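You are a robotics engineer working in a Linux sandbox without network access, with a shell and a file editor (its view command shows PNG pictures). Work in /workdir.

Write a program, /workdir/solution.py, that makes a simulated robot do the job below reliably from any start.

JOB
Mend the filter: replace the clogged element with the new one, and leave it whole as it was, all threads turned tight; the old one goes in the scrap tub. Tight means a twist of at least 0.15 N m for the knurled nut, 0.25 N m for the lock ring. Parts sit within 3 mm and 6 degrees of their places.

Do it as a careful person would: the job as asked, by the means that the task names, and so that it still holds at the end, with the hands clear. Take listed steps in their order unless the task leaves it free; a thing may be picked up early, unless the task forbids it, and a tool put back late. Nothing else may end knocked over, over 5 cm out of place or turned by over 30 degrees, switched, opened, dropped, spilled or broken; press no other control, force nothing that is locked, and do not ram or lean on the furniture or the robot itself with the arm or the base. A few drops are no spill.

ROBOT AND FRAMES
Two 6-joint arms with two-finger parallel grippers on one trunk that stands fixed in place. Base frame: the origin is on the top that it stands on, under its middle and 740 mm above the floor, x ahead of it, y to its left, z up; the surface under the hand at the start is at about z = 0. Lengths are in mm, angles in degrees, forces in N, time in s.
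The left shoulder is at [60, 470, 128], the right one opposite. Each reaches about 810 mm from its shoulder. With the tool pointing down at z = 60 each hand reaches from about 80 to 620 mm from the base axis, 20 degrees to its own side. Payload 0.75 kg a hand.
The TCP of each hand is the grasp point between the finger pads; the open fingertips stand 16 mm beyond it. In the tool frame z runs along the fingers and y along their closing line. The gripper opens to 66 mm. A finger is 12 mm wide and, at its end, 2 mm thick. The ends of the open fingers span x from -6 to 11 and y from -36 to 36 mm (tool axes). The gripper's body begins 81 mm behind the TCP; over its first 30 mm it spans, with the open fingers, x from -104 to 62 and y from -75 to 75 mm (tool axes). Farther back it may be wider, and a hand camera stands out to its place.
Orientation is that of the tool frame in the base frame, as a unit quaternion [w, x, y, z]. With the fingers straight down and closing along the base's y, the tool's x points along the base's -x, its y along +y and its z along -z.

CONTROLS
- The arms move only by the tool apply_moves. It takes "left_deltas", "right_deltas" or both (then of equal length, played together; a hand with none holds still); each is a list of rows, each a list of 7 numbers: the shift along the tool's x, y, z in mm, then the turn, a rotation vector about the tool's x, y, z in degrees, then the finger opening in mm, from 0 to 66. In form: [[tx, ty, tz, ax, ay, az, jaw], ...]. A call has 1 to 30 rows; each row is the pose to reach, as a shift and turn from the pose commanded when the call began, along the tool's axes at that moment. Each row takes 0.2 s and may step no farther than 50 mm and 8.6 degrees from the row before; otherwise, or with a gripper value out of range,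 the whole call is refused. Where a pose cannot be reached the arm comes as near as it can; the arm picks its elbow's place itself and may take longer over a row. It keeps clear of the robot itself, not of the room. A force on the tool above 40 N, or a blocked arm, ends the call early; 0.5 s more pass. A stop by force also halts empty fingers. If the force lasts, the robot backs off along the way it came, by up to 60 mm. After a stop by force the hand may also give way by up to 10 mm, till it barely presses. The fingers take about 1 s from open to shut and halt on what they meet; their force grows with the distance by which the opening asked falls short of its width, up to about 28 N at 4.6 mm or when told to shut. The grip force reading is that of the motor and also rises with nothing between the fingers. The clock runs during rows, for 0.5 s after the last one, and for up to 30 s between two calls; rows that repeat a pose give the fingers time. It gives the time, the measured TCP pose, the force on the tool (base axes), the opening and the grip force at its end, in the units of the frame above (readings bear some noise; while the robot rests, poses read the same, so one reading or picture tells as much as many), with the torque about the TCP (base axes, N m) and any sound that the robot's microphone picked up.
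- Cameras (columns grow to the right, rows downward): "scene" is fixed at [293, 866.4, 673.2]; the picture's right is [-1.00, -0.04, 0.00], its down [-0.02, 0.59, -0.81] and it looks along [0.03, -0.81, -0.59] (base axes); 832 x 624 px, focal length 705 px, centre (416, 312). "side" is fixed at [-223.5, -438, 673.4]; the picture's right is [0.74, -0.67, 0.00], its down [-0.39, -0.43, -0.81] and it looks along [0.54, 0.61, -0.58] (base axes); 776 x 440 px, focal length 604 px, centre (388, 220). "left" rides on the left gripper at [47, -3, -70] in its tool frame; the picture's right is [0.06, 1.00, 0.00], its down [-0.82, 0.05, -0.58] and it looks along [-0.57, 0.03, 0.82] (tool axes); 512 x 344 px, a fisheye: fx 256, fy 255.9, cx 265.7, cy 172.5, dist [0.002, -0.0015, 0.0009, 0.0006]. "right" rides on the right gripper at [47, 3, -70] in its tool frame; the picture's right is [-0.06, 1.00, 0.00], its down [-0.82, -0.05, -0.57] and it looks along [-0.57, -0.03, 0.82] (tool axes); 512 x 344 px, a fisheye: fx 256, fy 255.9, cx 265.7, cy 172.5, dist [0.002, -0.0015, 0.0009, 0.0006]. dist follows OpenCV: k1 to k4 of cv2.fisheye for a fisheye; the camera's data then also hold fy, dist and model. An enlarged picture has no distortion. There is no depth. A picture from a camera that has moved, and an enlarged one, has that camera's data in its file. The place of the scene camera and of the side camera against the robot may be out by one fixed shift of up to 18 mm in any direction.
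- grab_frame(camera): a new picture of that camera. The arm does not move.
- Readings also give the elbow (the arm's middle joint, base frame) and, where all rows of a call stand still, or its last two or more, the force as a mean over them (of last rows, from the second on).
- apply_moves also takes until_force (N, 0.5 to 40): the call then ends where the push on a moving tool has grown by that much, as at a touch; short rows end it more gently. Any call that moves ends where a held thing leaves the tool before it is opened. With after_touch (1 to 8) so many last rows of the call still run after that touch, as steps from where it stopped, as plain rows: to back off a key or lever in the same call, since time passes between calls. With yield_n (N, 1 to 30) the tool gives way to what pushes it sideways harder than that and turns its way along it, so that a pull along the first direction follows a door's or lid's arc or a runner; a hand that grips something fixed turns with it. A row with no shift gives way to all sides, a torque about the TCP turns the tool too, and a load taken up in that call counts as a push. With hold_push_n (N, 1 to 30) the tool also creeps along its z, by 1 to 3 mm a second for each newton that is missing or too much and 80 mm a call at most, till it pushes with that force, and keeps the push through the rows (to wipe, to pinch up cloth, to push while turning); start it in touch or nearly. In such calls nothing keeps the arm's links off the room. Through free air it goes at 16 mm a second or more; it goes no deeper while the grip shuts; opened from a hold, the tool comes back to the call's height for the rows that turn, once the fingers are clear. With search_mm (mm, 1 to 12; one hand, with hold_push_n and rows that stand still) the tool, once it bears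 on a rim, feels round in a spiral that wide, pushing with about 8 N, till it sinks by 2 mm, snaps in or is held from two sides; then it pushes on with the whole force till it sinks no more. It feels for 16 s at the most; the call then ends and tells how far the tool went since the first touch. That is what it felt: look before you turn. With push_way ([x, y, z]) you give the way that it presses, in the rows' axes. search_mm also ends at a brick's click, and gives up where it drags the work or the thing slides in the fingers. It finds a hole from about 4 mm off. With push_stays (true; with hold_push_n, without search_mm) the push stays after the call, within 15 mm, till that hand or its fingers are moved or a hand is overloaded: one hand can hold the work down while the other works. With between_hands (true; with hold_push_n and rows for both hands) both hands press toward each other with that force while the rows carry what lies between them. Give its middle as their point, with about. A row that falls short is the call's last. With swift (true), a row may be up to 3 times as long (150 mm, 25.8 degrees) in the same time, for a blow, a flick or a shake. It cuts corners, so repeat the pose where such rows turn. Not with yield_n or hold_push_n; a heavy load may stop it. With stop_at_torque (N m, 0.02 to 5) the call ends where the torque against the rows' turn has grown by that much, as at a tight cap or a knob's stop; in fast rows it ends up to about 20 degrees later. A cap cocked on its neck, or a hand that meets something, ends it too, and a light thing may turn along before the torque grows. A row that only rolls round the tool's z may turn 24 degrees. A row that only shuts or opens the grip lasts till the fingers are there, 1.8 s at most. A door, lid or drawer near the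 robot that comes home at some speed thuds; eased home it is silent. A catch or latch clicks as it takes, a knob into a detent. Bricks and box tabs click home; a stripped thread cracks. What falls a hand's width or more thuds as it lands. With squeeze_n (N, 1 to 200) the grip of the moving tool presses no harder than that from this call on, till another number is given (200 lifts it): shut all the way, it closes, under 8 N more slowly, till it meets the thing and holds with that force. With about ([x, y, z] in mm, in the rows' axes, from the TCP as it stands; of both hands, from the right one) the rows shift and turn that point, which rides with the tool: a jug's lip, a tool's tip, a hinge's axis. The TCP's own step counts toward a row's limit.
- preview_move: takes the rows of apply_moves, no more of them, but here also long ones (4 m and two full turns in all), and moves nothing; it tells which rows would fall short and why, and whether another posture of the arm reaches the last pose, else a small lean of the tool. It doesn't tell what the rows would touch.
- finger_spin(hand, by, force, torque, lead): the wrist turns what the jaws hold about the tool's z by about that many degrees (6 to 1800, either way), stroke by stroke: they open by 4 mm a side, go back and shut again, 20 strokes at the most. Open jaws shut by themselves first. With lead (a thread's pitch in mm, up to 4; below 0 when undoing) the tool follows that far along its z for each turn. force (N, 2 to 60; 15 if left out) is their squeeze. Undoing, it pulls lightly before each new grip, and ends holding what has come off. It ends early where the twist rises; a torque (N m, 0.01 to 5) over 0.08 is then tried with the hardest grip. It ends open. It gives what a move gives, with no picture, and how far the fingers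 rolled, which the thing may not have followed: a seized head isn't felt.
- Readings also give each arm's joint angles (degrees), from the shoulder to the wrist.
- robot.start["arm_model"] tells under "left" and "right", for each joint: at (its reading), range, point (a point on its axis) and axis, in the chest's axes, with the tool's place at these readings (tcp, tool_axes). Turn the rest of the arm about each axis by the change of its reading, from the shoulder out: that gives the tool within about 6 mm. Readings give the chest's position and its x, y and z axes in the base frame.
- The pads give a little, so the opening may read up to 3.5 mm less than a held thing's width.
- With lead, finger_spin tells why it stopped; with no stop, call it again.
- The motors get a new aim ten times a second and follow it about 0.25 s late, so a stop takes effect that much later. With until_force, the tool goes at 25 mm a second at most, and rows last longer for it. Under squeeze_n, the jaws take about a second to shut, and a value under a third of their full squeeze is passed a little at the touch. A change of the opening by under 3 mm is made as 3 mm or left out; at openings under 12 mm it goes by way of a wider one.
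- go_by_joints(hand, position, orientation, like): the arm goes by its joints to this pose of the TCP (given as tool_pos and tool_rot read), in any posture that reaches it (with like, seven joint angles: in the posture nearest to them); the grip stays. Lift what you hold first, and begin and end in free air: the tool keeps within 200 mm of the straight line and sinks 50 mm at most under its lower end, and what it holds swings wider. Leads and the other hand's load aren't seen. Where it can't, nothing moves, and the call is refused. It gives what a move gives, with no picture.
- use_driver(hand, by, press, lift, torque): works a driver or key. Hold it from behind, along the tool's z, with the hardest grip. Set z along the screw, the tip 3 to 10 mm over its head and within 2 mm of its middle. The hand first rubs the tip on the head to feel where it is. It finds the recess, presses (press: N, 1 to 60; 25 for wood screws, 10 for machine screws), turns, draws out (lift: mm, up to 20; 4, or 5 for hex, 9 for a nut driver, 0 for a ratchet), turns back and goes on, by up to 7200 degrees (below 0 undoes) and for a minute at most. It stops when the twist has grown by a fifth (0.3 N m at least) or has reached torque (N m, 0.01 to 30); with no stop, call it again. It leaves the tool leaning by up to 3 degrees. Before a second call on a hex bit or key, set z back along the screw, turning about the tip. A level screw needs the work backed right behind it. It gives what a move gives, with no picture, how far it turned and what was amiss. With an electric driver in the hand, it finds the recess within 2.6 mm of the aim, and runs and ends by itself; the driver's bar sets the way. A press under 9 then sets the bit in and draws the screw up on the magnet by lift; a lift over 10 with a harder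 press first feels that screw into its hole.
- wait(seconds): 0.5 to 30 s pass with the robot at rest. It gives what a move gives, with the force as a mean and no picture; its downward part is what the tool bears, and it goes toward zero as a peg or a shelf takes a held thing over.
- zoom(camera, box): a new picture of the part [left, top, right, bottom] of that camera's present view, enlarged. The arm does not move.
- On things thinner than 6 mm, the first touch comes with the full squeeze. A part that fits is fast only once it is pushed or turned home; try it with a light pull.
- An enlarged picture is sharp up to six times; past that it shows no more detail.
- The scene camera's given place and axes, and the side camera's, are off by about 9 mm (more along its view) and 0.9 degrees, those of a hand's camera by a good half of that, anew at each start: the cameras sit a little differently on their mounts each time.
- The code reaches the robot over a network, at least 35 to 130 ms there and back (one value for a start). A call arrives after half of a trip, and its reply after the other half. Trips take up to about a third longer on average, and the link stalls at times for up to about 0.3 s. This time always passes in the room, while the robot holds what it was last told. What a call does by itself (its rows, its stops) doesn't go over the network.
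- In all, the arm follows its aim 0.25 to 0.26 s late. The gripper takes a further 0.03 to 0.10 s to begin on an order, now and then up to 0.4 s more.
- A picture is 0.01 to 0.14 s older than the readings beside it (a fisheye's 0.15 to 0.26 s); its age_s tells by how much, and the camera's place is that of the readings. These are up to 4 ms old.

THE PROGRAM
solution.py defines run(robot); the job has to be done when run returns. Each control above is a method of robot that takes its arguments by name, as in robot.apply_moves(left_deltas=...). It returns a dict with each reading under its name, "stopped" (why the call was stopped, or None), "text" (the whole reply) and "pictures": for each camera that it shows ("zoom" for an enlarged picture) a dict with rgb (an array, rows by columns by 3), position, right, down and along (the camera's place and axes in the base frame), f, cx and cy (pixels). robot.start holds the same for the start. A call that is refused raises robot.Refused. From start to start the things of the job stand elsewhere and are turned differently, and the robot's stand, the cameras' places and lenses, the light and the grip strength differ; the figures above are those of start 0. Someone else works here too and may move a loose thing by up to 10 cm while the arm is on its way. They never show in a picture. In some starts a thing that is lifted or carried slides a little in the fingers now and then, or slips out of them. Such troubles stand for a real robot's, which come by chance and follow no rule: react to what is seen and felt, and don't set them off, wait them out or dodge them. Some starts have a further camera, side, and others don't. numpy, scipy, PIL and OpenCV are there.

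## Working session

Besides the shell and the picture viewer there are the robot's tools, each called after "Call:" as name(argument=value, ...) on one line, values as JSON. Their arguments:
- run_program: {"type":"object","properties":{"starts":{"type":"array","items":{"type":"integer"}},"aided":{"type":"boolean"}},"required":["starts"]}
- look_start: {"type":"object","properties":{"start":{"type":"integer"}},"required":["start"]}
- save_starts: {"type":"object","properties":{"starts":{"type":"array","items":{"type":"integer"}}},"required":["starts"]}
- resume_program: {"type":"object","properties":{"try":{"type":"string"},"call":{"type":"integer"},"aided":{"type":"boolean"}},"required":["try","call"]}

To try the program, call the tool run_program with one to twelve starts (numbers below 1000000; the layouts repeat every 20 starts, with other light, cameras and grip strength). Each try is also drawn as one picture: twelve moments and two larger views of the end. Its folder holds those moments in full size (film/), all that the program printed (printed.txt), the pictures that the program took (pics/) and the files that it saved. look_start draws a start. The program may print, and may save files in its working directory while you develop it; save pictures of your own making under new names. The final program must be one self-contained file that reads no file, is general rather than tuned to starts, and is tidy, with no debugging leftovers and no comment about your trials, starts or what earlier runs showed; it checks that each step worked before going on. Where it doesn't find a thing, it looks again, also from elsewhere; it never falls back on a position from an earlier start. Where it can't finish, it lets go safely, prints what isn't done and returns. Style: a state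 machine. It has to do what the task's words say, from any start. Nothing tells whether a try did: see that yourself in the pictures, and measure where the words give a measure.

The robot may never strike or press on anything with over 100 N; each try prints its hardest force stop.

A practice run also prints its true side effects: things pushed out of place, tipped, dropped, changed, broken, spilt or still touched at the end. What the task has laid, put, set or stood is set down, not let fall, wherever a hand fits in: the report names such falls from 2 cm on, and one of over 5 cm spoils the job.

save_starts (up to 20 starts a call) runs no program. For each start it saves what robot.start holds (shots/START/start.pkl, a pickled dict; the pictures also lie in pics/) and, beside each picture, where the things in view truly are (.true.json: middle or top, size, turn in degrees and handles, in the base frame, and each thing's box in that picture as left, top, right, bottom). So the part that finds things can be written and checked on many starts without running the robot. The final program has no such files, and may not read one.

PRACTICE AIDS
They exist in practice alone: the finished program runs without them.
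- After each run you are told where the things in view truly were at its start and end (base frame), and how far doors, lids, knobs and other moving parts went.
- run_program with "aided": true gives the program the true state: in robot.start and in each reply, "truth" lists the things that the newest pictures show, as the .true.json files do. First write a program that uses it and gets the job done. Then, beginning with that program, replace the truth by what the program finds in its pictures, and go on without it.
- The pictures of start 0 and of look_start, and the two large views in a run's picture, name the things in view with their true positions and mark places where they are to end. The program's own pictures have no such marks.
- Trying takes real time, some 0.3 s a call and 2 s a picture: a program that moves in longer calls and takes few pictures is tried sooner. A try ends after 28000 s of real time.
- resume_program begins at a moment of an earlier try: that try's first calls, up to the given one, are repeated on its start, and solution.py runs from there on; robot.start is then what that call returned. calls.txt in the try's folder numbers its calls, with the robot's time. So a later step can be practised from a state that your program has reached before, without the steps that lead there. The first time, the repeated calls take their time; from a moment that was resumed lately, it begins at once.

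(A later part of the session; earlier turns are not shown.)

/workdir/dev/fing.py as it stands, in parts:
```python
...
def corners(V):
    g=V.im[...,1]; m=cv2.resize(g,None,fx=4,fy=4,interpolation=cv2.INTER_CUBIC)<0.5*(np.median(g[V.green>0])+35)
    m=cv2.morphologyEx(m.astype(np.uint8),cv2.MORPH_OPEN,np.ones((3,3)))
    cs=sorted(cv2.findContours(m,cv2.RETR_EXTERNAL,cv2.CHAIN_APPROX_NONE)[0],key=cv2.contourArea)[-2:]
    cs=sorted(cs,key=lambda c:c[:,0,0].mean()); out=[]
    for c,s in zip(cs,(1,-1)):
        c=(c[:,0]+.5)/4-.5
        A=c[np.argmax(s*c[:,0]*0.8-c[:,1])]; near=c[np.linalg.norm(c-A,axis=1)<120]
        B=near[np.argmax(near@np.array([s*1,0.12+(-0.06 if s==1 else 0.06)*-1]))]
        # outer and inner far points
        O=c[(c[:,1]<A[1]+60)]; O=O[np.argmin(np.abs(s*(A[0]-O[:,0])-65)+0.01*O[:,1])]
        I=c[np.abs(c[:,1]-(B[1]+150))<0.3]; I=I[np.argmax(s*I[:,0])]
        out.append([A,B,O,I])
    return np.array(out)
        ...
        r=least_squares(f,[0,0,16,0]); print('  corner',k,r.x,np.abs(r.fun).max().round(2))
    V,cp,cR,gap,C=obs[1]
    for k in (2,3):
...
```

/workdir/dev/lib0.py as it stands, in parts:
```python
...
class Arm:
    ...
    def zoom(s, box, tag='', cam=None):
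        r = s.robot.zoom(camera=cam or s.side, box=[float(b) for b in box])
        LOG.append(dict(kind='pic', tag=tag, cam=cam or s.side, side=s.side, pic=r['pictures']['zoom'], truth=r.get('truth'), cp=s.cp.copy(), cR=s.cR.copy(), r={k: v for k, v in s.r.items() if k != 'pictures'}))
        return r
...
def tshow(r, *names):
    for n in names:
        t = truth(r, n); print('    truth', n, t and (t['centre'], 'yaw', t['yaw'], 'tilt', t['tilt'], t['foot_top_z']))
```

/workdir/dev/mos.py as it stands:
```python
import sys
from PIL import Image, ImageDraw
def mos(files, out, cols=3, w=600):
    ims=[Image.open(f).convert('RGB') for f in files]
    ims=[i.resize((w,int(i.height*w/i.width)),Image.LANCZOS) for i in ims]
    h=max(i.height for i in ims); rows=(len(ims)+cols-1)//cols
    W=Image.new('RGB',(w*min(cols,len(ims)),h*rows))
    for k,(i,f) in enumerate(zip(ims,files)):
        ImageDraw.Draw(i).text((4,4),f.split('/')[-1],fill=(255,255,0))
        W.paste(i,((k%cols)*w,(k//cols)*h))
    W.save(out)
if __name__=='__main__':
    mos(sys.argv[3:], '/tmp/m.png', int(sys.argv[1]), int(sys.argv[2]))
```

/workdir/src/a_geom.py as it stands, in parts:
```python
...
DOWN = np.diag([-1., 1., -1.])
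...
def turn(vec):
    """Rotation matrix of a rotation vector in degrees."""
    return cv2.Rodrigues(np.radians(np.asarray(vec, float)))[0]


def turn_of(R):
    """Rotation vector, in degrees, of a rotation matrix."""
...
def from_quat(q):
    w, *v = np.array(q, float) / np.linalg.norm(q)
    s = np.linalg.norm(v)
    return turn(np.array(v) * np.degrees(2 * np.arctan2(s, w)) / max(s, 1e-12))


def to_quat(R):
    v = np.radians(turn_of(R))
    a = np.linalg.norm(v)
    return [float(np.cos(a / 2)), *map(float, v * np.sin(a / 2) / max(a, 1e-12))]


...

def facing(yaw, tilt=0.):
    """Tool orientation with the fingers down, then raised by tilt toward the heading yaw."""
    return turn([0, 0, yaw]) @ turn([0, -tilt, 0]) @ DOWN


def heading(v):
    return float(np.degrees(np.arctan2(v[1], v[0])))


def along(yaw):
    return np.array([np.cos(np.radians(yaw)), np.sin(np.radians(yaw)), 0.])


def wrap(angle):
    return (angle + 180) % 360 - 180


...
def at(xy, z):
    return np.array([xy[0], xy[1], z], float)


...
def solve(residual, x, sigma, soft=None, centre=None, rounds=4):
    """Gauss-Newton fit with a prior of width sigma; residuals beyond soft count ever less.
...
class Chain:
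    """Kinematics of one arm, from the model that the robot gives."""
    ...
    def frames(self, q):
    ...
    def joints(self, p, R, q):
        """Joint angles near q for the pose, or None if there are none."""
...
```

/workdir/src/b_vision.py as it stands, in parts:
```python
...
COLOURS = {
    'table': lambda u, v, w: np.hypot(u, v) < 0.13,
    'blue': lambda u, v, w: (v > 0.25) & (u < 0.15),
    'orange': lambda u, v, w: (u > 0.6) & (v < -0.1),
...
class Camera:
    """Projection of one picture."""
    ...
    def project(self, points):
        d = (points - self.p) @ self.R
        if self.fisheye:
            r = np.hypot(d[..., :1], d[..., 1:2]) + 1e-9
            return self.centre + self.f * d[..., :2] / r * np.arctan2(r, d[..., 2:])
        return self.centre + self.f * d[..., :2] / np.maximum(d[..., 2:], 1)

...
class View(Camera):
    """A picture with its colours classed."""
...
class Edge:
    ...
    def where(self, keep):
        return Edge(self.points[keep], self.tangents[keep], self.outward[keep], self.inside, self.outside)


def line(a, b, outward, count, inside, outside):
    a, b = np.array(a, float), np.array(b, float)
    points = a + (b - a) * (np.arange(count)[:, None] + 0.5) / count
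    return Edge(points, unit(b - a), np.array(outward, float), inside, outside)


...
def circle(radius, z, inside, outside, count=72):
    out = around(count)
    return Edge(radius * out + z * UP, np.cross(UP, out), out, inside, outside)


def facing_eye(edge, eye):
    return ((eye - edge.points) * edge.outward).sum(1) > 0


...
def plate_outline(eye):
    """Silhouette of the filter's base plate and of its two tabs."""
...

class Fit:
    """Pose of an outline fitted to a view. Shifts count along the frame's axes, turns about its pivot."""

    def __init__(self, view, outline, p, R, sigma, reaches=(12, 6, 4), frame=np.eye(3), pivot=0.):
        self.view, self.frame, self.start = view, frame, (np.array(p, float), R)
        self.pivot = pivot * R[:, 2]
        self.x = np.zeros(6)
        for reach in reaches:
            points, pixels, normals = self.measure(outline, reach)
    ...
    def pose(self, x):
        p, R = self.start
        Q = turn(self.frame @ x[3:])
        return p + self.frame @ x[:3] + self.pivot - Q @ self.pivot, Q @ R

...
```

```bash
cd /workdir && sed -i 's/^MOUNT=.*/MOUNT={15:([-1.06,0.13,-5.01],[0.02,-0.31,-0.09]),4:([2.06,1.42,-4.73],[-0.36,0.36,-0.17]),9:([-1.77,2.57,7.09],[0.37,1.04,-0.17])}/' dev/fing.py && python3 dev/fing.py && python3 dev/mos.py 3 640 runs/005_start4/pics/12[025]_zoom.png runs/005_start9/pics/12*_zoom.png
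```

```text
15 nominal [ 46.88  -2.99 -70.3 ] [ 0.06  1.   -0.   -0.82  0.05 -0.57 -0.57  0.04  0.82]
  corner 0 [ 8.03 -0.15 16.7   0.03] 1.06
  corner 1 [-2.07  0.02 16.75 -0.03] 1.37
   ray 2 -1 [array([ 21.99,   0.  , -22.55]), array([ 19.21,  -2.  , -16.46]), array([ 16.43,  -4.  , -10.37])]
   ray 2 1 [array([ 20.11,  -0.  , -17.57]), array([ 17.82,   2.  , -12.49]), array([15.54,  4.  , -7.41])]
   ray 3 -1 [array([ -4.99,   0.  , -23.47]), array([-10.89,  -2.  , -17.48]), array([-16.79,  -4.  , -11.5 ])]
   ray 3 1 [array([ -5.59,   0.  , -22.25]), array([-10.14,   2.  , -17.59]), array([-14.68,   4.  , -12.93])]
4 nominal [ 47.1   -2.71 -70.39] [ 0.06  1.    0.   -0.82  0.05 -0.57 -0.57  0.04  0.82]
  corner 0 [ 8.19 -0.37 15.44  0.01] 1.58
  corner 1 [-1.81 -0.25 15.28 -0.11] 1.19
   ray 2 -1 [array([ 22.66,   0.  , -22.42]), array([ 19.81,  -2.  , -16.77]), array([ 16.97,  -4.  , -11.13])]
   ray 2 1 [array([ 21.46,   0.  , -19.83]), array([ 18.85,   2.  , -14.62]), array([16.24,  4.  , -9.42])]
   ray 3 -1 [array([ -4.15,   0.  , -24.36]), array([ -9.86,  -2.  , -18.92]), array([-15.57,  -4.  , -13.49])]
   ray 3 1 [array([ -5.39,   0.  , -22.83]), array([-10.52,   2.  , -17.9 ]), array([-15.66,   4.  , -12.98])]
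9 nominal [ 47.42  -2.84 -70.19] [ 0.06  1.   -0.   -0.82  0.05 -0.57 -0.57  0.04  0.82]Traceback (most recent call last):
  File "/workdir/dev/fing.py", line 26, in <module>
    obs.append((V,cp+MOUNT[s][0],vr(MOUNT[s][1])@cR,r['left_finger_gap'],corners(V)))
                                                                         ~~~~~~~^^^
  File "/workdir/dev/fing.py", line 15, in corners
    I=c[np.abs(c[:,1]-(B[1]+150))<0.3]; I=I[np.argmax(s*I[:,0])]
                                            ~~~~~~~~~^^^^^^^^^^
    return _wrapfunc(a, 'argmax', axis=axis, out=out, **kwds)
    return bound(*args, **kwds)
ValueError: attempt to get argmax of an empty sequence
```

View /tmp/m.png

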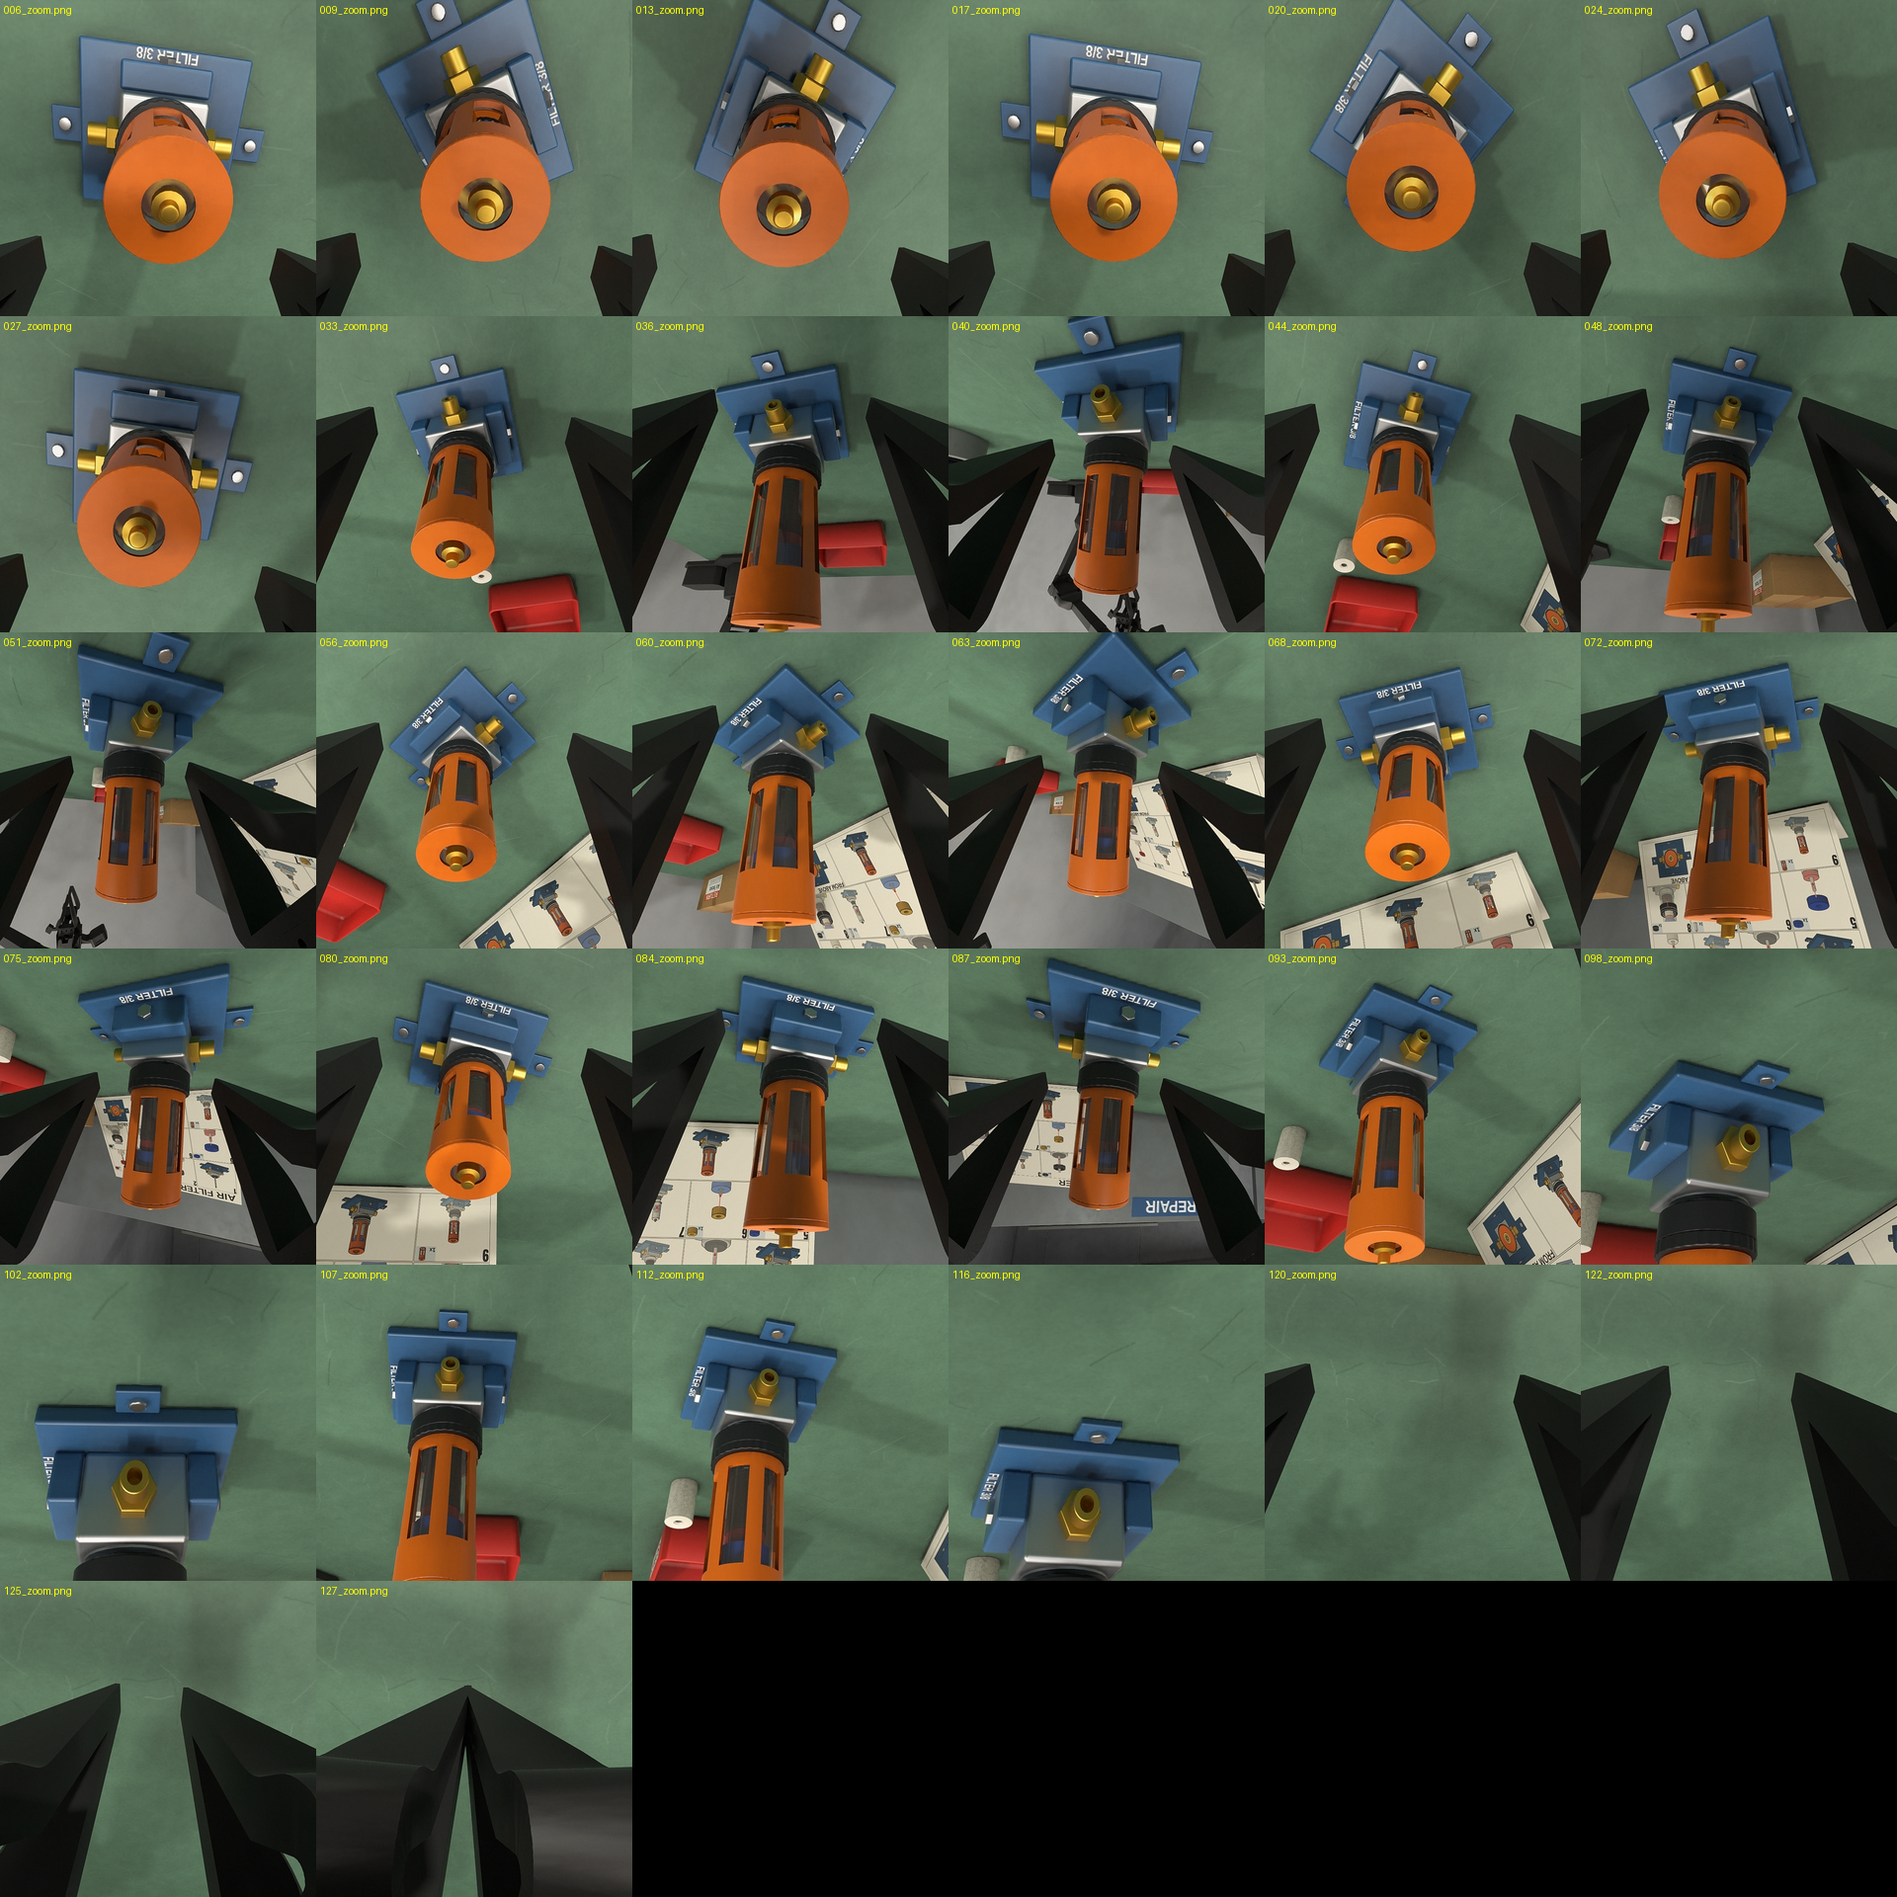

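```bash
cd /workdir && sed -i 's/V,cp,cR,gap,C=obs\[1\]/V,cp,cR,gap,C=obs[0]/; s/B\[1\]+150/B[1]+110/; s/A\[0\]-O\[:,0\])-65/A[0]-O[:,0])-45/' dev/fing.py && python3 dev/fing.py; python3 - <<'E'
import pickle
exec(open('/workdir/src/a_geom.py').read()); exec(open('/workdir/src/b_vision.py').read())
np.set_printoptions(precision=2, suppress=True, linewidth=200)
for s in (4,9,15):
    log=pickle.load(open(f'/workdir/runs/005_start{s}/log.pkl','rb'))
    e=[e for e in log if e['kind']=='pic' and e['tag']=='jaw 20'][0]
    V=View(e['pic']); t=V.tones.reshape(-1,3)
    print(s,np.histogram(t[:,2],np.arange(-2.6,0.7,0.2))[0], np.percentile(t[t[:,2]<-0.9],[5,50,95],axis=0).ravel(), V.image[20,250])
E
```

```text
15 nominal [ 46.88  -2.99 -70.3 ] [ 0.06  1.   -0.   -0.82  0.05 -0.57 -0.57  0.04  0.82]
  corner 0 [ 8.03 -0.15 16.7   0.03] 1.06
  corner 1 [-2.07  0.02 16.75 -0.03] 1.37
   ray 2 -1 [array([14.98, -0.  , -4.55]), array([12.93, -2.  ,  0.14]), array([10.88, -4.  ,  4.84])]
   ray 2 1 [array([14.45,  0.  , -2.31]), array([12.7 ,  2.  ,  1.76]), array([10.96,  4.  ,  5.83])]
   ray 3 -1 [array([ -7.02,   0.  , -12.41]), array([-10.52,  -2.  ,  -8.24]), array([-14.03,  -4.  ,  -4.07])]
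   ray 3 1 [array([ -6.94,   0.  , -11.76]), array([-9.88,  2.  , -8.21]), array([-12.83,   4.  ,  -4.67])]
4 nominal [ 47.1   -2.71 -70.39] [ 0.06  1.    0.   -0.82  0.05 -0.57 -0.57  0.04  0.82]
  corner 0 [ 8.19 -0.37 15.44  0.01] 1.58
  corner 1 [-1.81 -0.25 15.28 -0.11] 1.19
   ray 2 -1 [array([15.4 ,  0.  , -5.08]), array([13.27, -2.  , -0.65]), array([11.14, -4.  ,  3.77])]
   ray 2 1 [array([15.1 ,  0.  , -4.08]), array([13.11,  2.  ,  0.07]), array([11.12,  4.  ,  4.22])]
   ray 3 -1 [array([ -6.42,   0.  , -13.35]), array([-9.93, -2.  , -9.45]), array([-13.44,  -4.  ,  -5.55])]
   ray 3 1 [array([ -6.8 ,   0.  , -12.44]), array([-10.07,   2.  ,  -8.78]), array([-13.34,   4.  ,  -5.12])]
9 nominal [ 47.42  -2.84 -70.19] [ 0.06  1.   -0.   -0.82  0.05 -0.57 -0.57  0.04  0.82]
  corner 0 [ 8.36 -0.16 15.53 -0.03] 1.37
  corner 1 [-1.71 -0.06 15.55 -0.07] 1.59
   ray 2 -1 [array([13.98,  0.  , -0.27]), array([12.04, -2.  ,  3.57]), array([10.11, -4.  ,  7.41])]
   ray 2 1 [array([14.19,  0.  ,  0.02]), array([12.29,  2.  ,  3.81]), array([10.4 ,  4.  ,  7.61])]
   ray 3 -1 [array([-6.51,  0.  , -8.39]), array([-9.7 , -2.  , -5.05]), array([-12.89,  -4.  ,  -1.71])]
   ray 3 1 [array([-5.79,  0.  , -8.2 ]), array([-8.89,  2.  , -4.9 ]), array([-11.98,   4.  ,  -1.6 ])]
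4 [    0     0  4408 11145 15405 20143 18823 20983 14784   688   514   601 72627 81920   103     0] [ 0.05  0.02 -1.99  0.12  0.07 -1.39  0.21  0.15 -0.95] [103. 125. 101.]
9 [     0     15    168  10229   6294  17454  31940  26235   6630    460    438   2259  55074 104947      1      0] [ 0.03  0.02 -1.88  0.09  0.07 -1.33  0.18  0.15 -0.98] [134. 174. 157.]
15 [    0     8  5513 26101 14912 17987 21529 23358  3698   665   639  3583 60029 83809   313     0] [ 0.03  0.01 -2.    0.11  0.07 -1.49  0.21  0.16 -1.04] [101. 125. 112.]
```

```bash
cd /workdir && python3 - <<'E'
s=open('src/b_vision.py').read()
s=s.replace("""    'table': lambda u, v, w: np.hypot(u, v) < 0.13,
""","""    'table': lambda u, v, w: (np.hypot(u, v) < 0.13) & (w > -0.8),
    'black': lambda u, v, w: w < -0.75,
""")
s=s.replace('''class Fit:''','''def filter_outline(eye):
    """The base plate and the lid of the guard."""
    rim, hole = circle(25.9, 167.35, 'orange', 'not orange', 90), circle(10.85, 167.35, 'not orange', 'orange', 40)
    return plate_outline(eye) + [rim.where(~facing_eye(rim, eye)), hole.where(facing_eye(hole, eye))]


def finger_outline(gap):
    """Silhouette of the two fingertips, in the tool frame."""
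    edges = []
    for side in (1, -1):
        y = side * gap / 2
        edges += [line([7.2, y, 16], [-1, y, 16], [0, -side, 0], 12, 'black', 'table'),
                  line([8.5, y + side * 0.1, 15], [13.1, y + side * 2, 0.3], [1, 0, 0], 12, 'black', 'table'),
                  line([-2.1, y, 15], [-6, y, -8], [0, -side, 0], 16, 'black', 'table')]
    return edges


class Fit:''')
open('src/b_vision.py','w').write(s)
E
cat > src/c_arm.py <<'E'


# ---------------------------------------------------------------- arms

class Setback(Exception):
    """A step did not work."""


class Arm:
    """One arm with its camera. Poses are true ones: the readings, corrected by what the camera has measured."""

    SAG = np.array([0, .12, .15, .8, .5, 0])               # degrees a joint gives per N m
    FRICTION = np.array([.35, .7, -.55, .2, .35, .35])     # degrees a joint sticks; the signs keep a shake small
    SPREAD = np.array([3, 1.5, 1.5, 4, 2, 4, 3, 3, 6, .7, .7, .7, 30, 30, 5])

    def __init__(self, robot, side):
        self.robot, self.side = robot, side
        self.chain = Chain(robot.start['arm_model'][side], robot.start['chest position'])
        self.offset, self.bias = np.zeros(6), np.zeros(6)
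        self.take(robot.start)
        self.lens = Camera(robot.start['pictures'][side])
        self.given_mount = self.mount = self.R.T @ (self.lens.p - self.p), self.R.T @ self.lens.R
        self.jaw = OPEN
        self.sightings, self.errors, self.landmark = [], np.zeros(15), None
        self.accept()

    # -- readings

    def take(self, reply):
        def reading(name):
            return reply[f'{self.side}_{name}']

        rough = np.array(reading('joint angles'))[self.chain.live]
        fine = self.chain.joints(np.array(reading('tool_pos')), from_quat(reading('tool_rot')), rough)
        self.q = rough if fine is None else fine
        self.gap, self.moment = reading('finger_gap'), np.array(reading('moment'))
        self.reply = reply
        return reply

    @property
    def p(self):
        return self.chain.pose(self.q + self.offset)[0]

    @property
    def R(self):
        return self.chain.pose(self.q + self.offset)[1]

    @property
    def goal(self):
        return self.chain.pose(self.aim + self.offset)

    def command(self, q):
        """The pose to ask for, so that the joints come to read q."""
        return self.chain.pose(q - self.SAG * self.chain.weight(q) + self.bias)

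    def accept(self):
        """Takes the present posture as the aim, after a call that has ended somewhere of its own."""
        self.aim, self.asked, self.exact = self.q, self.command(self.q), False

    def resync(self):
        """In free air, makes the robot's commanded pose known again."""
        if not self.exact:
            like = np.zeros(7)
            like[self.chain.live] = self.aim
            self.asked = p, R = self.command(self.aim)
            self.take(self.robot.go_by_joints(hand=self.side, position=p.tolist(), orientation=to_quat(R), like=like.tolist()))
            self.exact = True

    # -- motion

    def posture(self, p, R, near=None, margin=4):
        """Joint readings for a true pose, or None if it is out of reach."""
        if near is None:
            reach = heading(p - self.chain.shoulder) - heading(self.chain.tcp - self.chain.shoulder)
            near = np.array([self.chain.home[0] + wrap(reach) * self.chain.axes[0][2], 15, 55, 0, 90, 0])
            spin = turn_of(R @ self.chain.pose(near)[1].T)
            near[5] = spin @ self.chain.frames(near)[3][5]
        q = self.chain.joints(p, R, near + self.offset)
        if q is None:
            return None
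        q = wrap(q - self.offset)
        return q if ((q > self.chain.range[:, 0] + margin) & (q < self.chain.range[:, 1] - margin)).all() else None

    def play(self, postures, shakes=None, **options):
        """Runs through the postures, one row each or more, and tells whether it got to their end."""
        shakes = np.zeros(len(postures)) if shakes is None else shakes
        poses = [self.asked]
        for q, shake in zip(postures, shakes):
            (p0, R0), (p, R) = poses[-1], self.command(q + shake * self.FRICTION)
            spin = turn_of(R0.T @ R)
            count = int(max(np.linalg.norm(p - p0) / 48, np.linalg.norm(spin) / 8.4)) + 1
            poses += [(p0 + (p - p0) * k / count, R0 @ turn(spin * k / count)) for k in range(1, count + 1)]
        for first in range(1, len(poses), 30):
            (p0, R0), part = self.asked, poses[first:first + 30]
            rows = [[*map(float, R0.T @ (p - p0)), *map(float, turn_of(R0.T @ R)), float(self.jaw)] for p, R in part]
            if self.take(self.robot.apply_moves(**{f'{self.side}_deltas': rows}, **options))['stopped']:
                self.accept()
                return False
            self.asked = part[-1]
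        self.aim = postures[-1]
        return True

    def follow(self, poses, shaken=False, **options):
        """Moves through true poses. Shaken, the joints stay in the middle of their friction."""
        postures = [self.aim]
        for p, R in poses:
            postures.append(self.posture(p, R, postures[-1], margin=1))
            if postures[-1] is None:
                raise Setback(f'the {self.side} arm cannot reach {np.round(p)}')
        postures, shakes = postures[1:], None
        if shaken:
            shakes = np.r_[1.2 * (-1) ** np.arange(len(postures)), 0]
            postures.append(postures[-1])
        return self.play(postures, shakes, **options)

    def move(self, p, R=None, step=25., shaken=False, **options):
        """Moves in a straight line, by about step mm a row."""
        p0, R0 = self.goal
        end = self.posture(p, R0 if R is None else R)
        if end is None:
            raise Setback(f'the {self.side} arm cannot reach {np.round(p)}')
        count = int(max(np.linalg.norm(p - p0) / step, np.abs(end - self.aim).max() / 6)) + 1
        shares = np.arange(1, count + 1) / count
        if step > 10 and count > 2:
            shares = np.arange(1, count + 3) / (count + 2)
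            shares -= 0.08 * np.sin(2 * np.pi * shares)
        poses = [(p0 + (p - p0) * s, self.chain.pose(self.aim + (end - self.aim) * s + self.offset)[1]) for s in shares]
        return self.follow(poses, shaken, **options)

    def shake(self):
        """Frees the joints of their friction by a dying shake about the aim."""
        sizes = np.array([2.2, -2, 1.8, -1.6, 1.4, -1.3, 1.2, -1.1, 1, -0.8, 0, 0])
        return self.play([self.aim] * len(sizes), sizes)

    def settle(self, tolerance=0.7):
        """In free air, brings the tool to its goal and learns how the joints sag here."""
        for _ in range(6):
            self.shake()
            if np.linalg.norm(self.p - self.goal[0]) < tolerance and np.abs(self.q - self.aim).max() < 0.5:
                break
            self.bias = np.clip(self.bias + 0.85 * (self.aim - self.q), -2.5, 2.5)

    def set_jaw(self, gap, **options):
        """Opens or shuts the fingers and waits till they rest."""
        self.jaw = gap
        for _ in range(4):
            before = self.gap
            self.play([self.aim] * 3, **options)
            if abs(self.gap - before) < 0.3 or abs(self.gap - gap) < 0.5:
                break

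    # -- camera

    def camera_pose(self):
        return self.p + self.R @ self.mount[0], self.R @ self.mount[1]

    def look(self, points=None, margin=15):
        """An enlarged picture of the points, or the whole view."""
        self.take(self.robot.wait(seconds=0.5))
        self.lens.p, self.lens.R = self.camera_pose()
        if points is None:
            view = View(self.robot.grab_frame(camera=self.side)['pictures'][self.side])
        else:
            pixels = self.lens.project(points)
            low = np.clip(pixels.min(0) - margin, 0, self.lens.size - 60)
            high = np.clip(pixels.max(0) + margin, low + 60, self.lens.size)
            view = View(self.robot.zoom(camera=self.side, box=[*map(float, low), *map(float, high)])['pictures']['zoom'])
        view.p, view.R = self.camera_pose()
        return view

    def note(self, fit, fingers=False):
        """Adds a sighting of the filter or of the fingers, and fits the arm's and the camera's errors to all of them."""
        view, slack = fit.view, [.15] * 3 + [1] * 3 if fingers else [.5] * 3 + [.12] * 3
        weight = np.linalg.inv(np.linalg.cholesky(2 * np.linalg.inv(fit.information) + np.diag(slack) ** 2))
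        pivot = np.linalg.norm(fit.pivot)
        self.sightings.append((self.q, view.R.T @ (fit.p + pivot * fit.R[:, 2] - view.p), view.R.T @ fit.R, pivot, weight, fingers))

        def mount(x):
            return self.given_mount[0] + x[6:9], turn(x[9:12]) @ self.given_mount[1]

        def residual(x):
            rows, (mount_p, mount_R) = [], mount(x)
            for q, seen_p, seen_R, height, w, of_fingers in self.sightings:
                p, R = self.chain.pose(q + x[:6])
                origin, axes = (p, R) if of_fingers else self.filter_pose(x)
                rows.append(w @ np.r_[p + R @ (mount_p + mount_R @ seen_p) - origin - height * axes[:, 2],
                                      turn_of(R @ mount_R @ seen_R @ axes.T)])
            return np.concatenate(rows)

        self.errors = solve(residual, self.errors, self.SPREAD, soft=3 if len(self.sightings) > 3 else None)[0]
        self.offset, self.mount = self.errors[:6], mount(self.errors)

    def filter_pose(self, errors=None):
        x = self.errors if errors is None else errors
        return at(self.landmark[:2] + x[12:14], 0), turn([0, 0, self.landmark[2] + x[14]])
E
cat > src/a0_const.py <<'E'
OPEN = 66.
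PLATE, TAB = (54.3, 59.2, 9.9), (11.25, 81.4, 4.7)
E
cat > dev/px.py <<'E'

# ---- dev helpers
import pickle, time, sys
np.set_printoptions(precision=2, suppress=True, linewidth=200)
LOG = []
FILE = open('log.txt', 'w')
def say(*a):
    print(*a, file=FILE, flush=True)
def truth(r, name):
    for t in r.get('truth') or []:
        if t['name'] == name and 'centre' in t: return t
def tshow(robot, *names, cam='scene'):
    r = robot.grab_frame(camera=cam)
    for n in names:
        t = truth(r, n); say('    truth', n, t and (t['centre'], 'yaw', t['yaw'], 'tilt', t['tilt'], t['foot_top_z']))
    return r
def show(a, tag=''):
    r = a.reply; p, R = a.goal
    extra = {k: v for k, v in r.items() if k in ('sound', 'fingers rolled', 'strokes') }
    say(f"{tag:14s} t={r['time']:.0f} p={a.p} dp={a.p-p} dR={turn_of(a.R@R.T)} q6={a.q[5]:.1f} F={np.array(r[a.side+'_ft_force'])} M={a.moment} gap={a.gap} gf={r[a.side+'_finger_force']} {r['stopped'] or ''} {extra or ''}")
def keep(tag, view, arm):
    LOG.append(dict(tag=tag, rgb=view.image.astype(np.uint8), f=view.f, centre=view.centre, p=view.p, R=view.R, fisheye=view.fisheye, tp=arm.p, tR=arm.R, gap=arm.gap, filter=arm.filter_pose() if arm.landmark is not None else None))
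    cv2.imwrite(f'v{len(LOG):03d}_{tag.replace(" ","_")}.png', view.image[..., ::-1].astype(np.uint8))
    return view
def save(): pickle.dump(LOG, open('views.pkl', 'wb'))
def box_points(p, R, half, z0, z1):
    return p + np.array([[x * half[0], y * half[1], z] for x in (1, -1) for y in (1, -1) for z in (z0, z1)]) @ R.T
def sight(L, tag, outline=None, wide=False):
    p, R = L.filter_pose()
    pts = np.vstack([box_points(p, R, (55, 60), 0, 0), box_points(p, R, (11, 83), 0, 0), box_points(p, R, (22, 22), 170, 170)])
    v = keep(tag, L.look(pts, 40 if wide else 15), L)
    f = Fit(v, outline or filter_outline, p, R, [20, 20, 20, 4, 4, 4] if wide else [3, 3, 3, .6, .6, .6], (60, 60, 40, 25, 12, 6, 4) if wide else (20, 10, 6, 4), pivot=150)
    say('sight', tag, f.count, round(f.share, 2), np.median(f.misses).round(2), f.x)
    if f.count > 60: L.note(f)
    return f
def fingers(L):
    v = keep('fingers', L.look(L.p + np.array([[14, 42, 0], [14, -42, 0], [8, 0, 25], [-8, 40, -8], [-8, -40, -8]]) @ L.R.T), L)
    f = Fit(v, lambda eye: finger_outline(L.gap), L.p, L.R, [4, 4, 7, .3, .3, .3], (50, 25, 12, 6, 4))
    say('fingers', f.count, round(f.share, 2), np.median(f.misses).round(2), L.R.T @ f.x[:3], f.x[3:])
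    L.note(f, True)
def calibrate(robot):
    L, Rt = Arm(robot, 'left'), Arm(robot, 'right')
    L.resync(); Rt.resync()
    F = np.array(truth(robot.start, 'lock ring')['centre']); L.landmark = np.array([F[0], F[1], 0])
    Rt.move(np.array([250, -400, 330.]), facing(0))
    L.move(at(F, 324), facing(0)); L.move(at(F, 250)); sight(L, 'first', wide=True)
    yaw0 = heading(F - L.chain.shoulder)
    L.move(at(F, 240), facing(yaw0 + 90)); sight(L, 'second', wide=True)
    L.move(at(F, 240), facing(yaw0 - 90)); sight(L, 'third', wide=True)
    L.move(np.array([260, 330, 240.]), facing(-35)); fingers(L)
    L.move(at(F - 110 * along(yaw0), 230), facing(yaw0)); sight(L, 'oblique', wide=False)
    L.move(at(F - 75 * along(yaw0), 100), facing(yaw0, 45)); sight(L, 'tilted', plate_outline)
    L.move(at(F - 110 * along(yaw0), 230), facing(yaw0))
    L.move(at(F, 230), facing(yaw0)); sight(L, 'work')
    say('errors', L.errors)
    return L, Rt, L.filter_pose()[0], yaw0
E
cat > dev/e5.py <<'E'
def run(robot):
    L, Rt, F, yaw = calibrate(robot)
    R = facing(yaw); X = -R @ [3, 0, 0]
    show(L, 'above')
    L.move(at(F + X, 205), R); show(L, 'moved'); L.settle(); show(L, 'settled'); say(L.bias)
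    sight(L, 'low')
    F = L.filter_pose()[0]
    for z in (190, 175, 160):
        L.move(at(F + X, z), R, step=2.5, shaken=True); show(L, f'z{z}')
    keep('pre', L.look(), L)
    L.set_jaw(0, squeeze_n=15); show(L, 'grip')
    keep('grip', L.look(), L)
    for z in (165, 175, 200, 230, 280):
        L.move(at(F + X, z), R, step=5); show(L, f'z{z}'); tshow(robot, 'bowl guard', 'clear filter bowl')
    keep('held', L.look(), L)
    P = np.array([330, 400, 0.])
    L.move(at(P, 280), facing(-15)); L.move(at(P, 100)); L.settle(); show(L, 'park')
    for z in (88, 86, 84, 82, 80):
        L.move(at(P, z), step=2, shaken=True); show(L, f'z{z}')
    tshow(robot, 'bowl guard')
    L.set_jaw(66); L.move(at(P, 230)); keep('parked', L.look(), L); tshow(robot, 'bowl guard', cam='left')
    L.move(at(F, 240), R); sight(L, 'noguard', plate_outline)
    L.move(at(F - 110 * along(yaw), 230), facing(yaw)); sight(L, 'oblique', plate_outline)
    L.move(at(F - 75 * along(yaw), 100), facing(yaw, 45)); keep('tilt', L.look(box_points(F, np.eye(3), (40, 40), 40, 176)), L)
    save()
E
cat > dev/mk.sh <<'E'
#!/bin/bash
cd /workdir; cat src/a_geom.py src/a0_const.py src/b_vision.py src/c_arm.py dev/px.py dev/$1.py > solution.py; python3 -m py_compile solution.py
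E
chmod +x dev/mk.sh; dev/mk.sh e5
```

```text
(no output)
```

Call:
run_program(starts=[4], aided=true)

```text
start 4: the program crashed; ended at 4 s after 3 calls; force stops 0; side effects: none; picture: runs/009_start4/film.png
truly, at the start (base frame, mm): swirl vane middle [320.0, 50.0, 76.0], turned -90.0 degrees; new element middle [292.0, -149.0, 18.0], turned -142.0 degrees; end seal middle [320.0, 50.0, 122.0], turned -90.0 degrees; baffle disc middle [320.0, 50.0, 133.0], turned -90.0 degrees; clear filter bowl middle [320.0, 50.0, 120.0], turned -90.0 degrees; lock ring middle [320.0, 50.0, 64.0], turned -90.0 degrees; bowl guard middle [320.0, 50.0, 121.0], turned -90.0 degrees; clogged element middle [320.0, 50.0, 100.0], turned -90.0 degrees; scrap tub top [350.0, -280.0, 4.0], turned -90.0 degrees; scrap tub middle [350.0, -280.0, 23.0], turned -90.0 degrees
truly, at the end (base frame, mm): swirl vane middle [320.0, 50.0, 76.0], turned -90.0 degrees; new element middle [292.0, -149.0, 18.0], turned -142.0 degrees; end seal middle [320.0, 50.0, 122.0], turned -90.0 degrees; baffle disc middle [320.0, 50.0, 133.0], turned -90.0 degrees; clear filter bowl middle [320.0, 50.0, 120.0], turned -90.0 degrees; lock ring middle [320.0, 50.0, 64.0], turned -90.0 degrees; bowl guard middle [320.0, 50.0, 121.0], turned -90.0 degrees; clogged element middle [320.0, 50.0, 100.0], turned -90.0 degrees; scrap tub top [350.0, -280.0, 4.0], turned -90.0 degrees; scrap tub middle [350.0, -280.0, 23.0], turned -90.0 degrees
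Traceback (most recent call last):
  File "solution.py", line 599, in run
    L, Rt, F, yaw = calibrate(robot)
                    ~~~~~~~~~^^^^^^^
  File "solution.py", line 587, in calibrate
    L.move(at(F, 324), facing(0)); L.move(at(F, 250)); sight(L, 'first', wide=True)
    ~~~~~~^^^^^^^^^^^^^^^^^^^^^^^
  File "solution.py", line 467, in move
    raise Setback(f'the {self.side} arm cannot reach {np.round(p)}')
<run_path>.Setback: the left arm cannot reach [320.  50. 324.]
```

```bash
cd /workdir && python3 - <<'E'
import pickle
for f in ('a_geom','a0_const','b_vision','c_arm'): exec(open(f'src/{f}.py').read())
np.set_printoptions(precision=1, suppress=True, linewidth=200)
class Rb: start=pickle.load(open('shots/4/start.pkl','rb'))
L=Arm(Rb,'left')
for tilt in (0,5,10,20):
  out=[]
  for d in range(150,700,50):
    zs=[z for z in range(0,450,5) if L.posture(at(L.chain.shoulder+d*along(-58),z),facing(-58,tilt),margin=2) is not None]
    out.append((d,zs[0],zs[-1]) if zs else (d,None))
  print(tilt,out)
for z in (150,240,280,300): print(z,L.posture(np.array([320,50,z*1.]),facing(-58)))
E
```

```text
0 [(150, 0, 385), (200, 0, 395), (250, 0, 400), (300, 0, 395), (350, 0, 380), (400, 0, 360), (450, 0, 325), (500, 0, 270), (550, 0, 180), (600, None), (650, None)]
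5 [(150, 0, 405), (200, 0, 415), (250, 0, 420), (300, 0, 415), (350, 0, 405), (400, 0, 380), (450, 0, 345), (500, 0, 295), (550, 0, 215), (600, 0, 90), (650, None)]
10 [(150, 0, 425), (200, 0, 440), (250, 0, 445), (300, 0, 440), (350, 0, 425), (400, 0, 405), (450, 0, 370), (500, 0, 315), (550, 0, 245), (600, 0, 145), (650, None)]
20 [(150, 0, 445), (200, 0, 445), (250, 0, 445), (300, 0, 445), (350, 0, 445), (400, 0, 445), (450, 0, 410), (500, 0, 365), (550, 0, 305), (600, 0, 230), (650, 0, 105)]
150 [58.2 28.2 64.5  0.  87.3  0.2]
240 [ 58.2  31.3  41.9   0.  106.8   0.2]
280 None
300 None
```

```bash
cd /workdir && python3 - <<'E'
s=open('src/a_geom.py').read()
s=s.replace('''def facing(yaw, tilt=0.):
    """Tool orientation with the fingers down, then raised by tilt toward the heading yaw."""
    return turn([0, 0, yaw]) @ turn([0, -tilt, 0]) @ DOWN''','''def facing(yaw, tilt=0., roll=0.):
    """Tool orientation with the fingers down, raised by tilt toward the heading yaw, and rolled about themselves."""
    return turn([0, 0, yaw]) @ turn([0, -tilt, 0]) @ turn([0, 0, roll]) @ DOWN''')
open('src/a_geom.py','w').write(s)
s=open('dev/px.py').read()
s=s.replace('''    L.move(at(F, 324), facing(0)); L.move(at(F, 250)); sight(L, 'first', wide=True)
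    yaw0 = heading(F - L.chain.shoulder)
    L.move(at(F, 240), facing(yaw0 + 90)); sight(L, 'second', wide=True)
    L.move(at(F, 240), facing(yaw0 - 90)); sight(L, 'third', wide=True)
''','''    yaw0 = heading(F - L.chain.shoulder)
    L.move(at(F, 250), facing(yaw0, 8)); sight(L, 'first', wide=True)
    L.move(at(F, 240), facing(yaw0, 4, 100)); sight(L, 'second', wide=True)
    L.move(at(F, 240), facing(yaw0, 4, -100)); sight(L, 'third', wide=True)
''')
open('dev/px.py','w').write(s)
s=open('dev/e5.py').read()
s=s.replace("R = facing(yaw); X = -R @ [3, 0, 0]","R = facing(yaw, 12); X = -R @ [3, 0, 6]").replace("facing(-15)","facing(-15, 12)").replace("L.move(at(F, 240), R)","L.move(at(F, 240), facing(yaw))")
open('dev/e5.py','w').write(s)
E
dev/mk.sh e5
```

```text
(no output)
```

Call:
run_program(starts=[4], aided=true)

```text
start 4: the program ran to its end; ended at 133 s after 81 calls; force stops 0; side effects: none; picture: runs/010_start4/film.png
truly, at the start (base frame, mm): swirl vane middle [320.0, 50.0, 76.0], turned -90.0 degrees; new element middle [292.0, -149.0, 18.0], turned -142.0 degrees; end seal middle [320.0, 50.0, 122.0], turned -90.0 degrees; baffle disc middle [320.0, 50.0, 133.0], turned -90.0 degrees; clear filter bowl middle [320.0, 50.0, 120.0], turned -90.0 degrees; lock ring middle [320.0, 50.0, 64.0], turned -90.0 degrees; bowl guard middle [320.0, 50.0, 121.0], turned -90.0 degrees; clogged element middle [320.0, 50.0, 100.0], turned -90.0 degrees; scrap tub top [350.0, -280.0, 4.0], turned -90.0 degrees; scrap tub middle [350.0, -280.0, 23.0], turned -90.0 degrees
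truly, at the end (base frame, mm): swirl vane middle [320.0, 50.0, 76.0], turned -90.0 degrees; new element middle [292.0, -149.0, 18.0], turned -142.0 degrees; end seal middle [320.0, 50.0, 122.0], turned -90.0 degrees; baffle disc middle [320.0, 50.0, 133.0], turned -90.0 degrees; clear filter bowl middle [320.0, 50.0, 120.0], turned -90.0 degrees; knurled nut middle [320.0, 50.0, 145.0], turned -90.0 degrees; lock ring middle [320.0, 50.0, 64.0], turned -90.0 degrees; bowl guard middle [331.0, 398.0, 46.0], turned -47.0 degrees; clogged element middle [320.0, 50.0, 100.0], turned -90.0 degrees; scrap tub top [350.0, -280.0, 4.0], turned -90.0 degrees; scrap tub middle [350.0, -280.0, 23.0], turned -90.0 degrees; leaflet middle [669.0, -45.0, 133.0], turned -77.0 degrees
```

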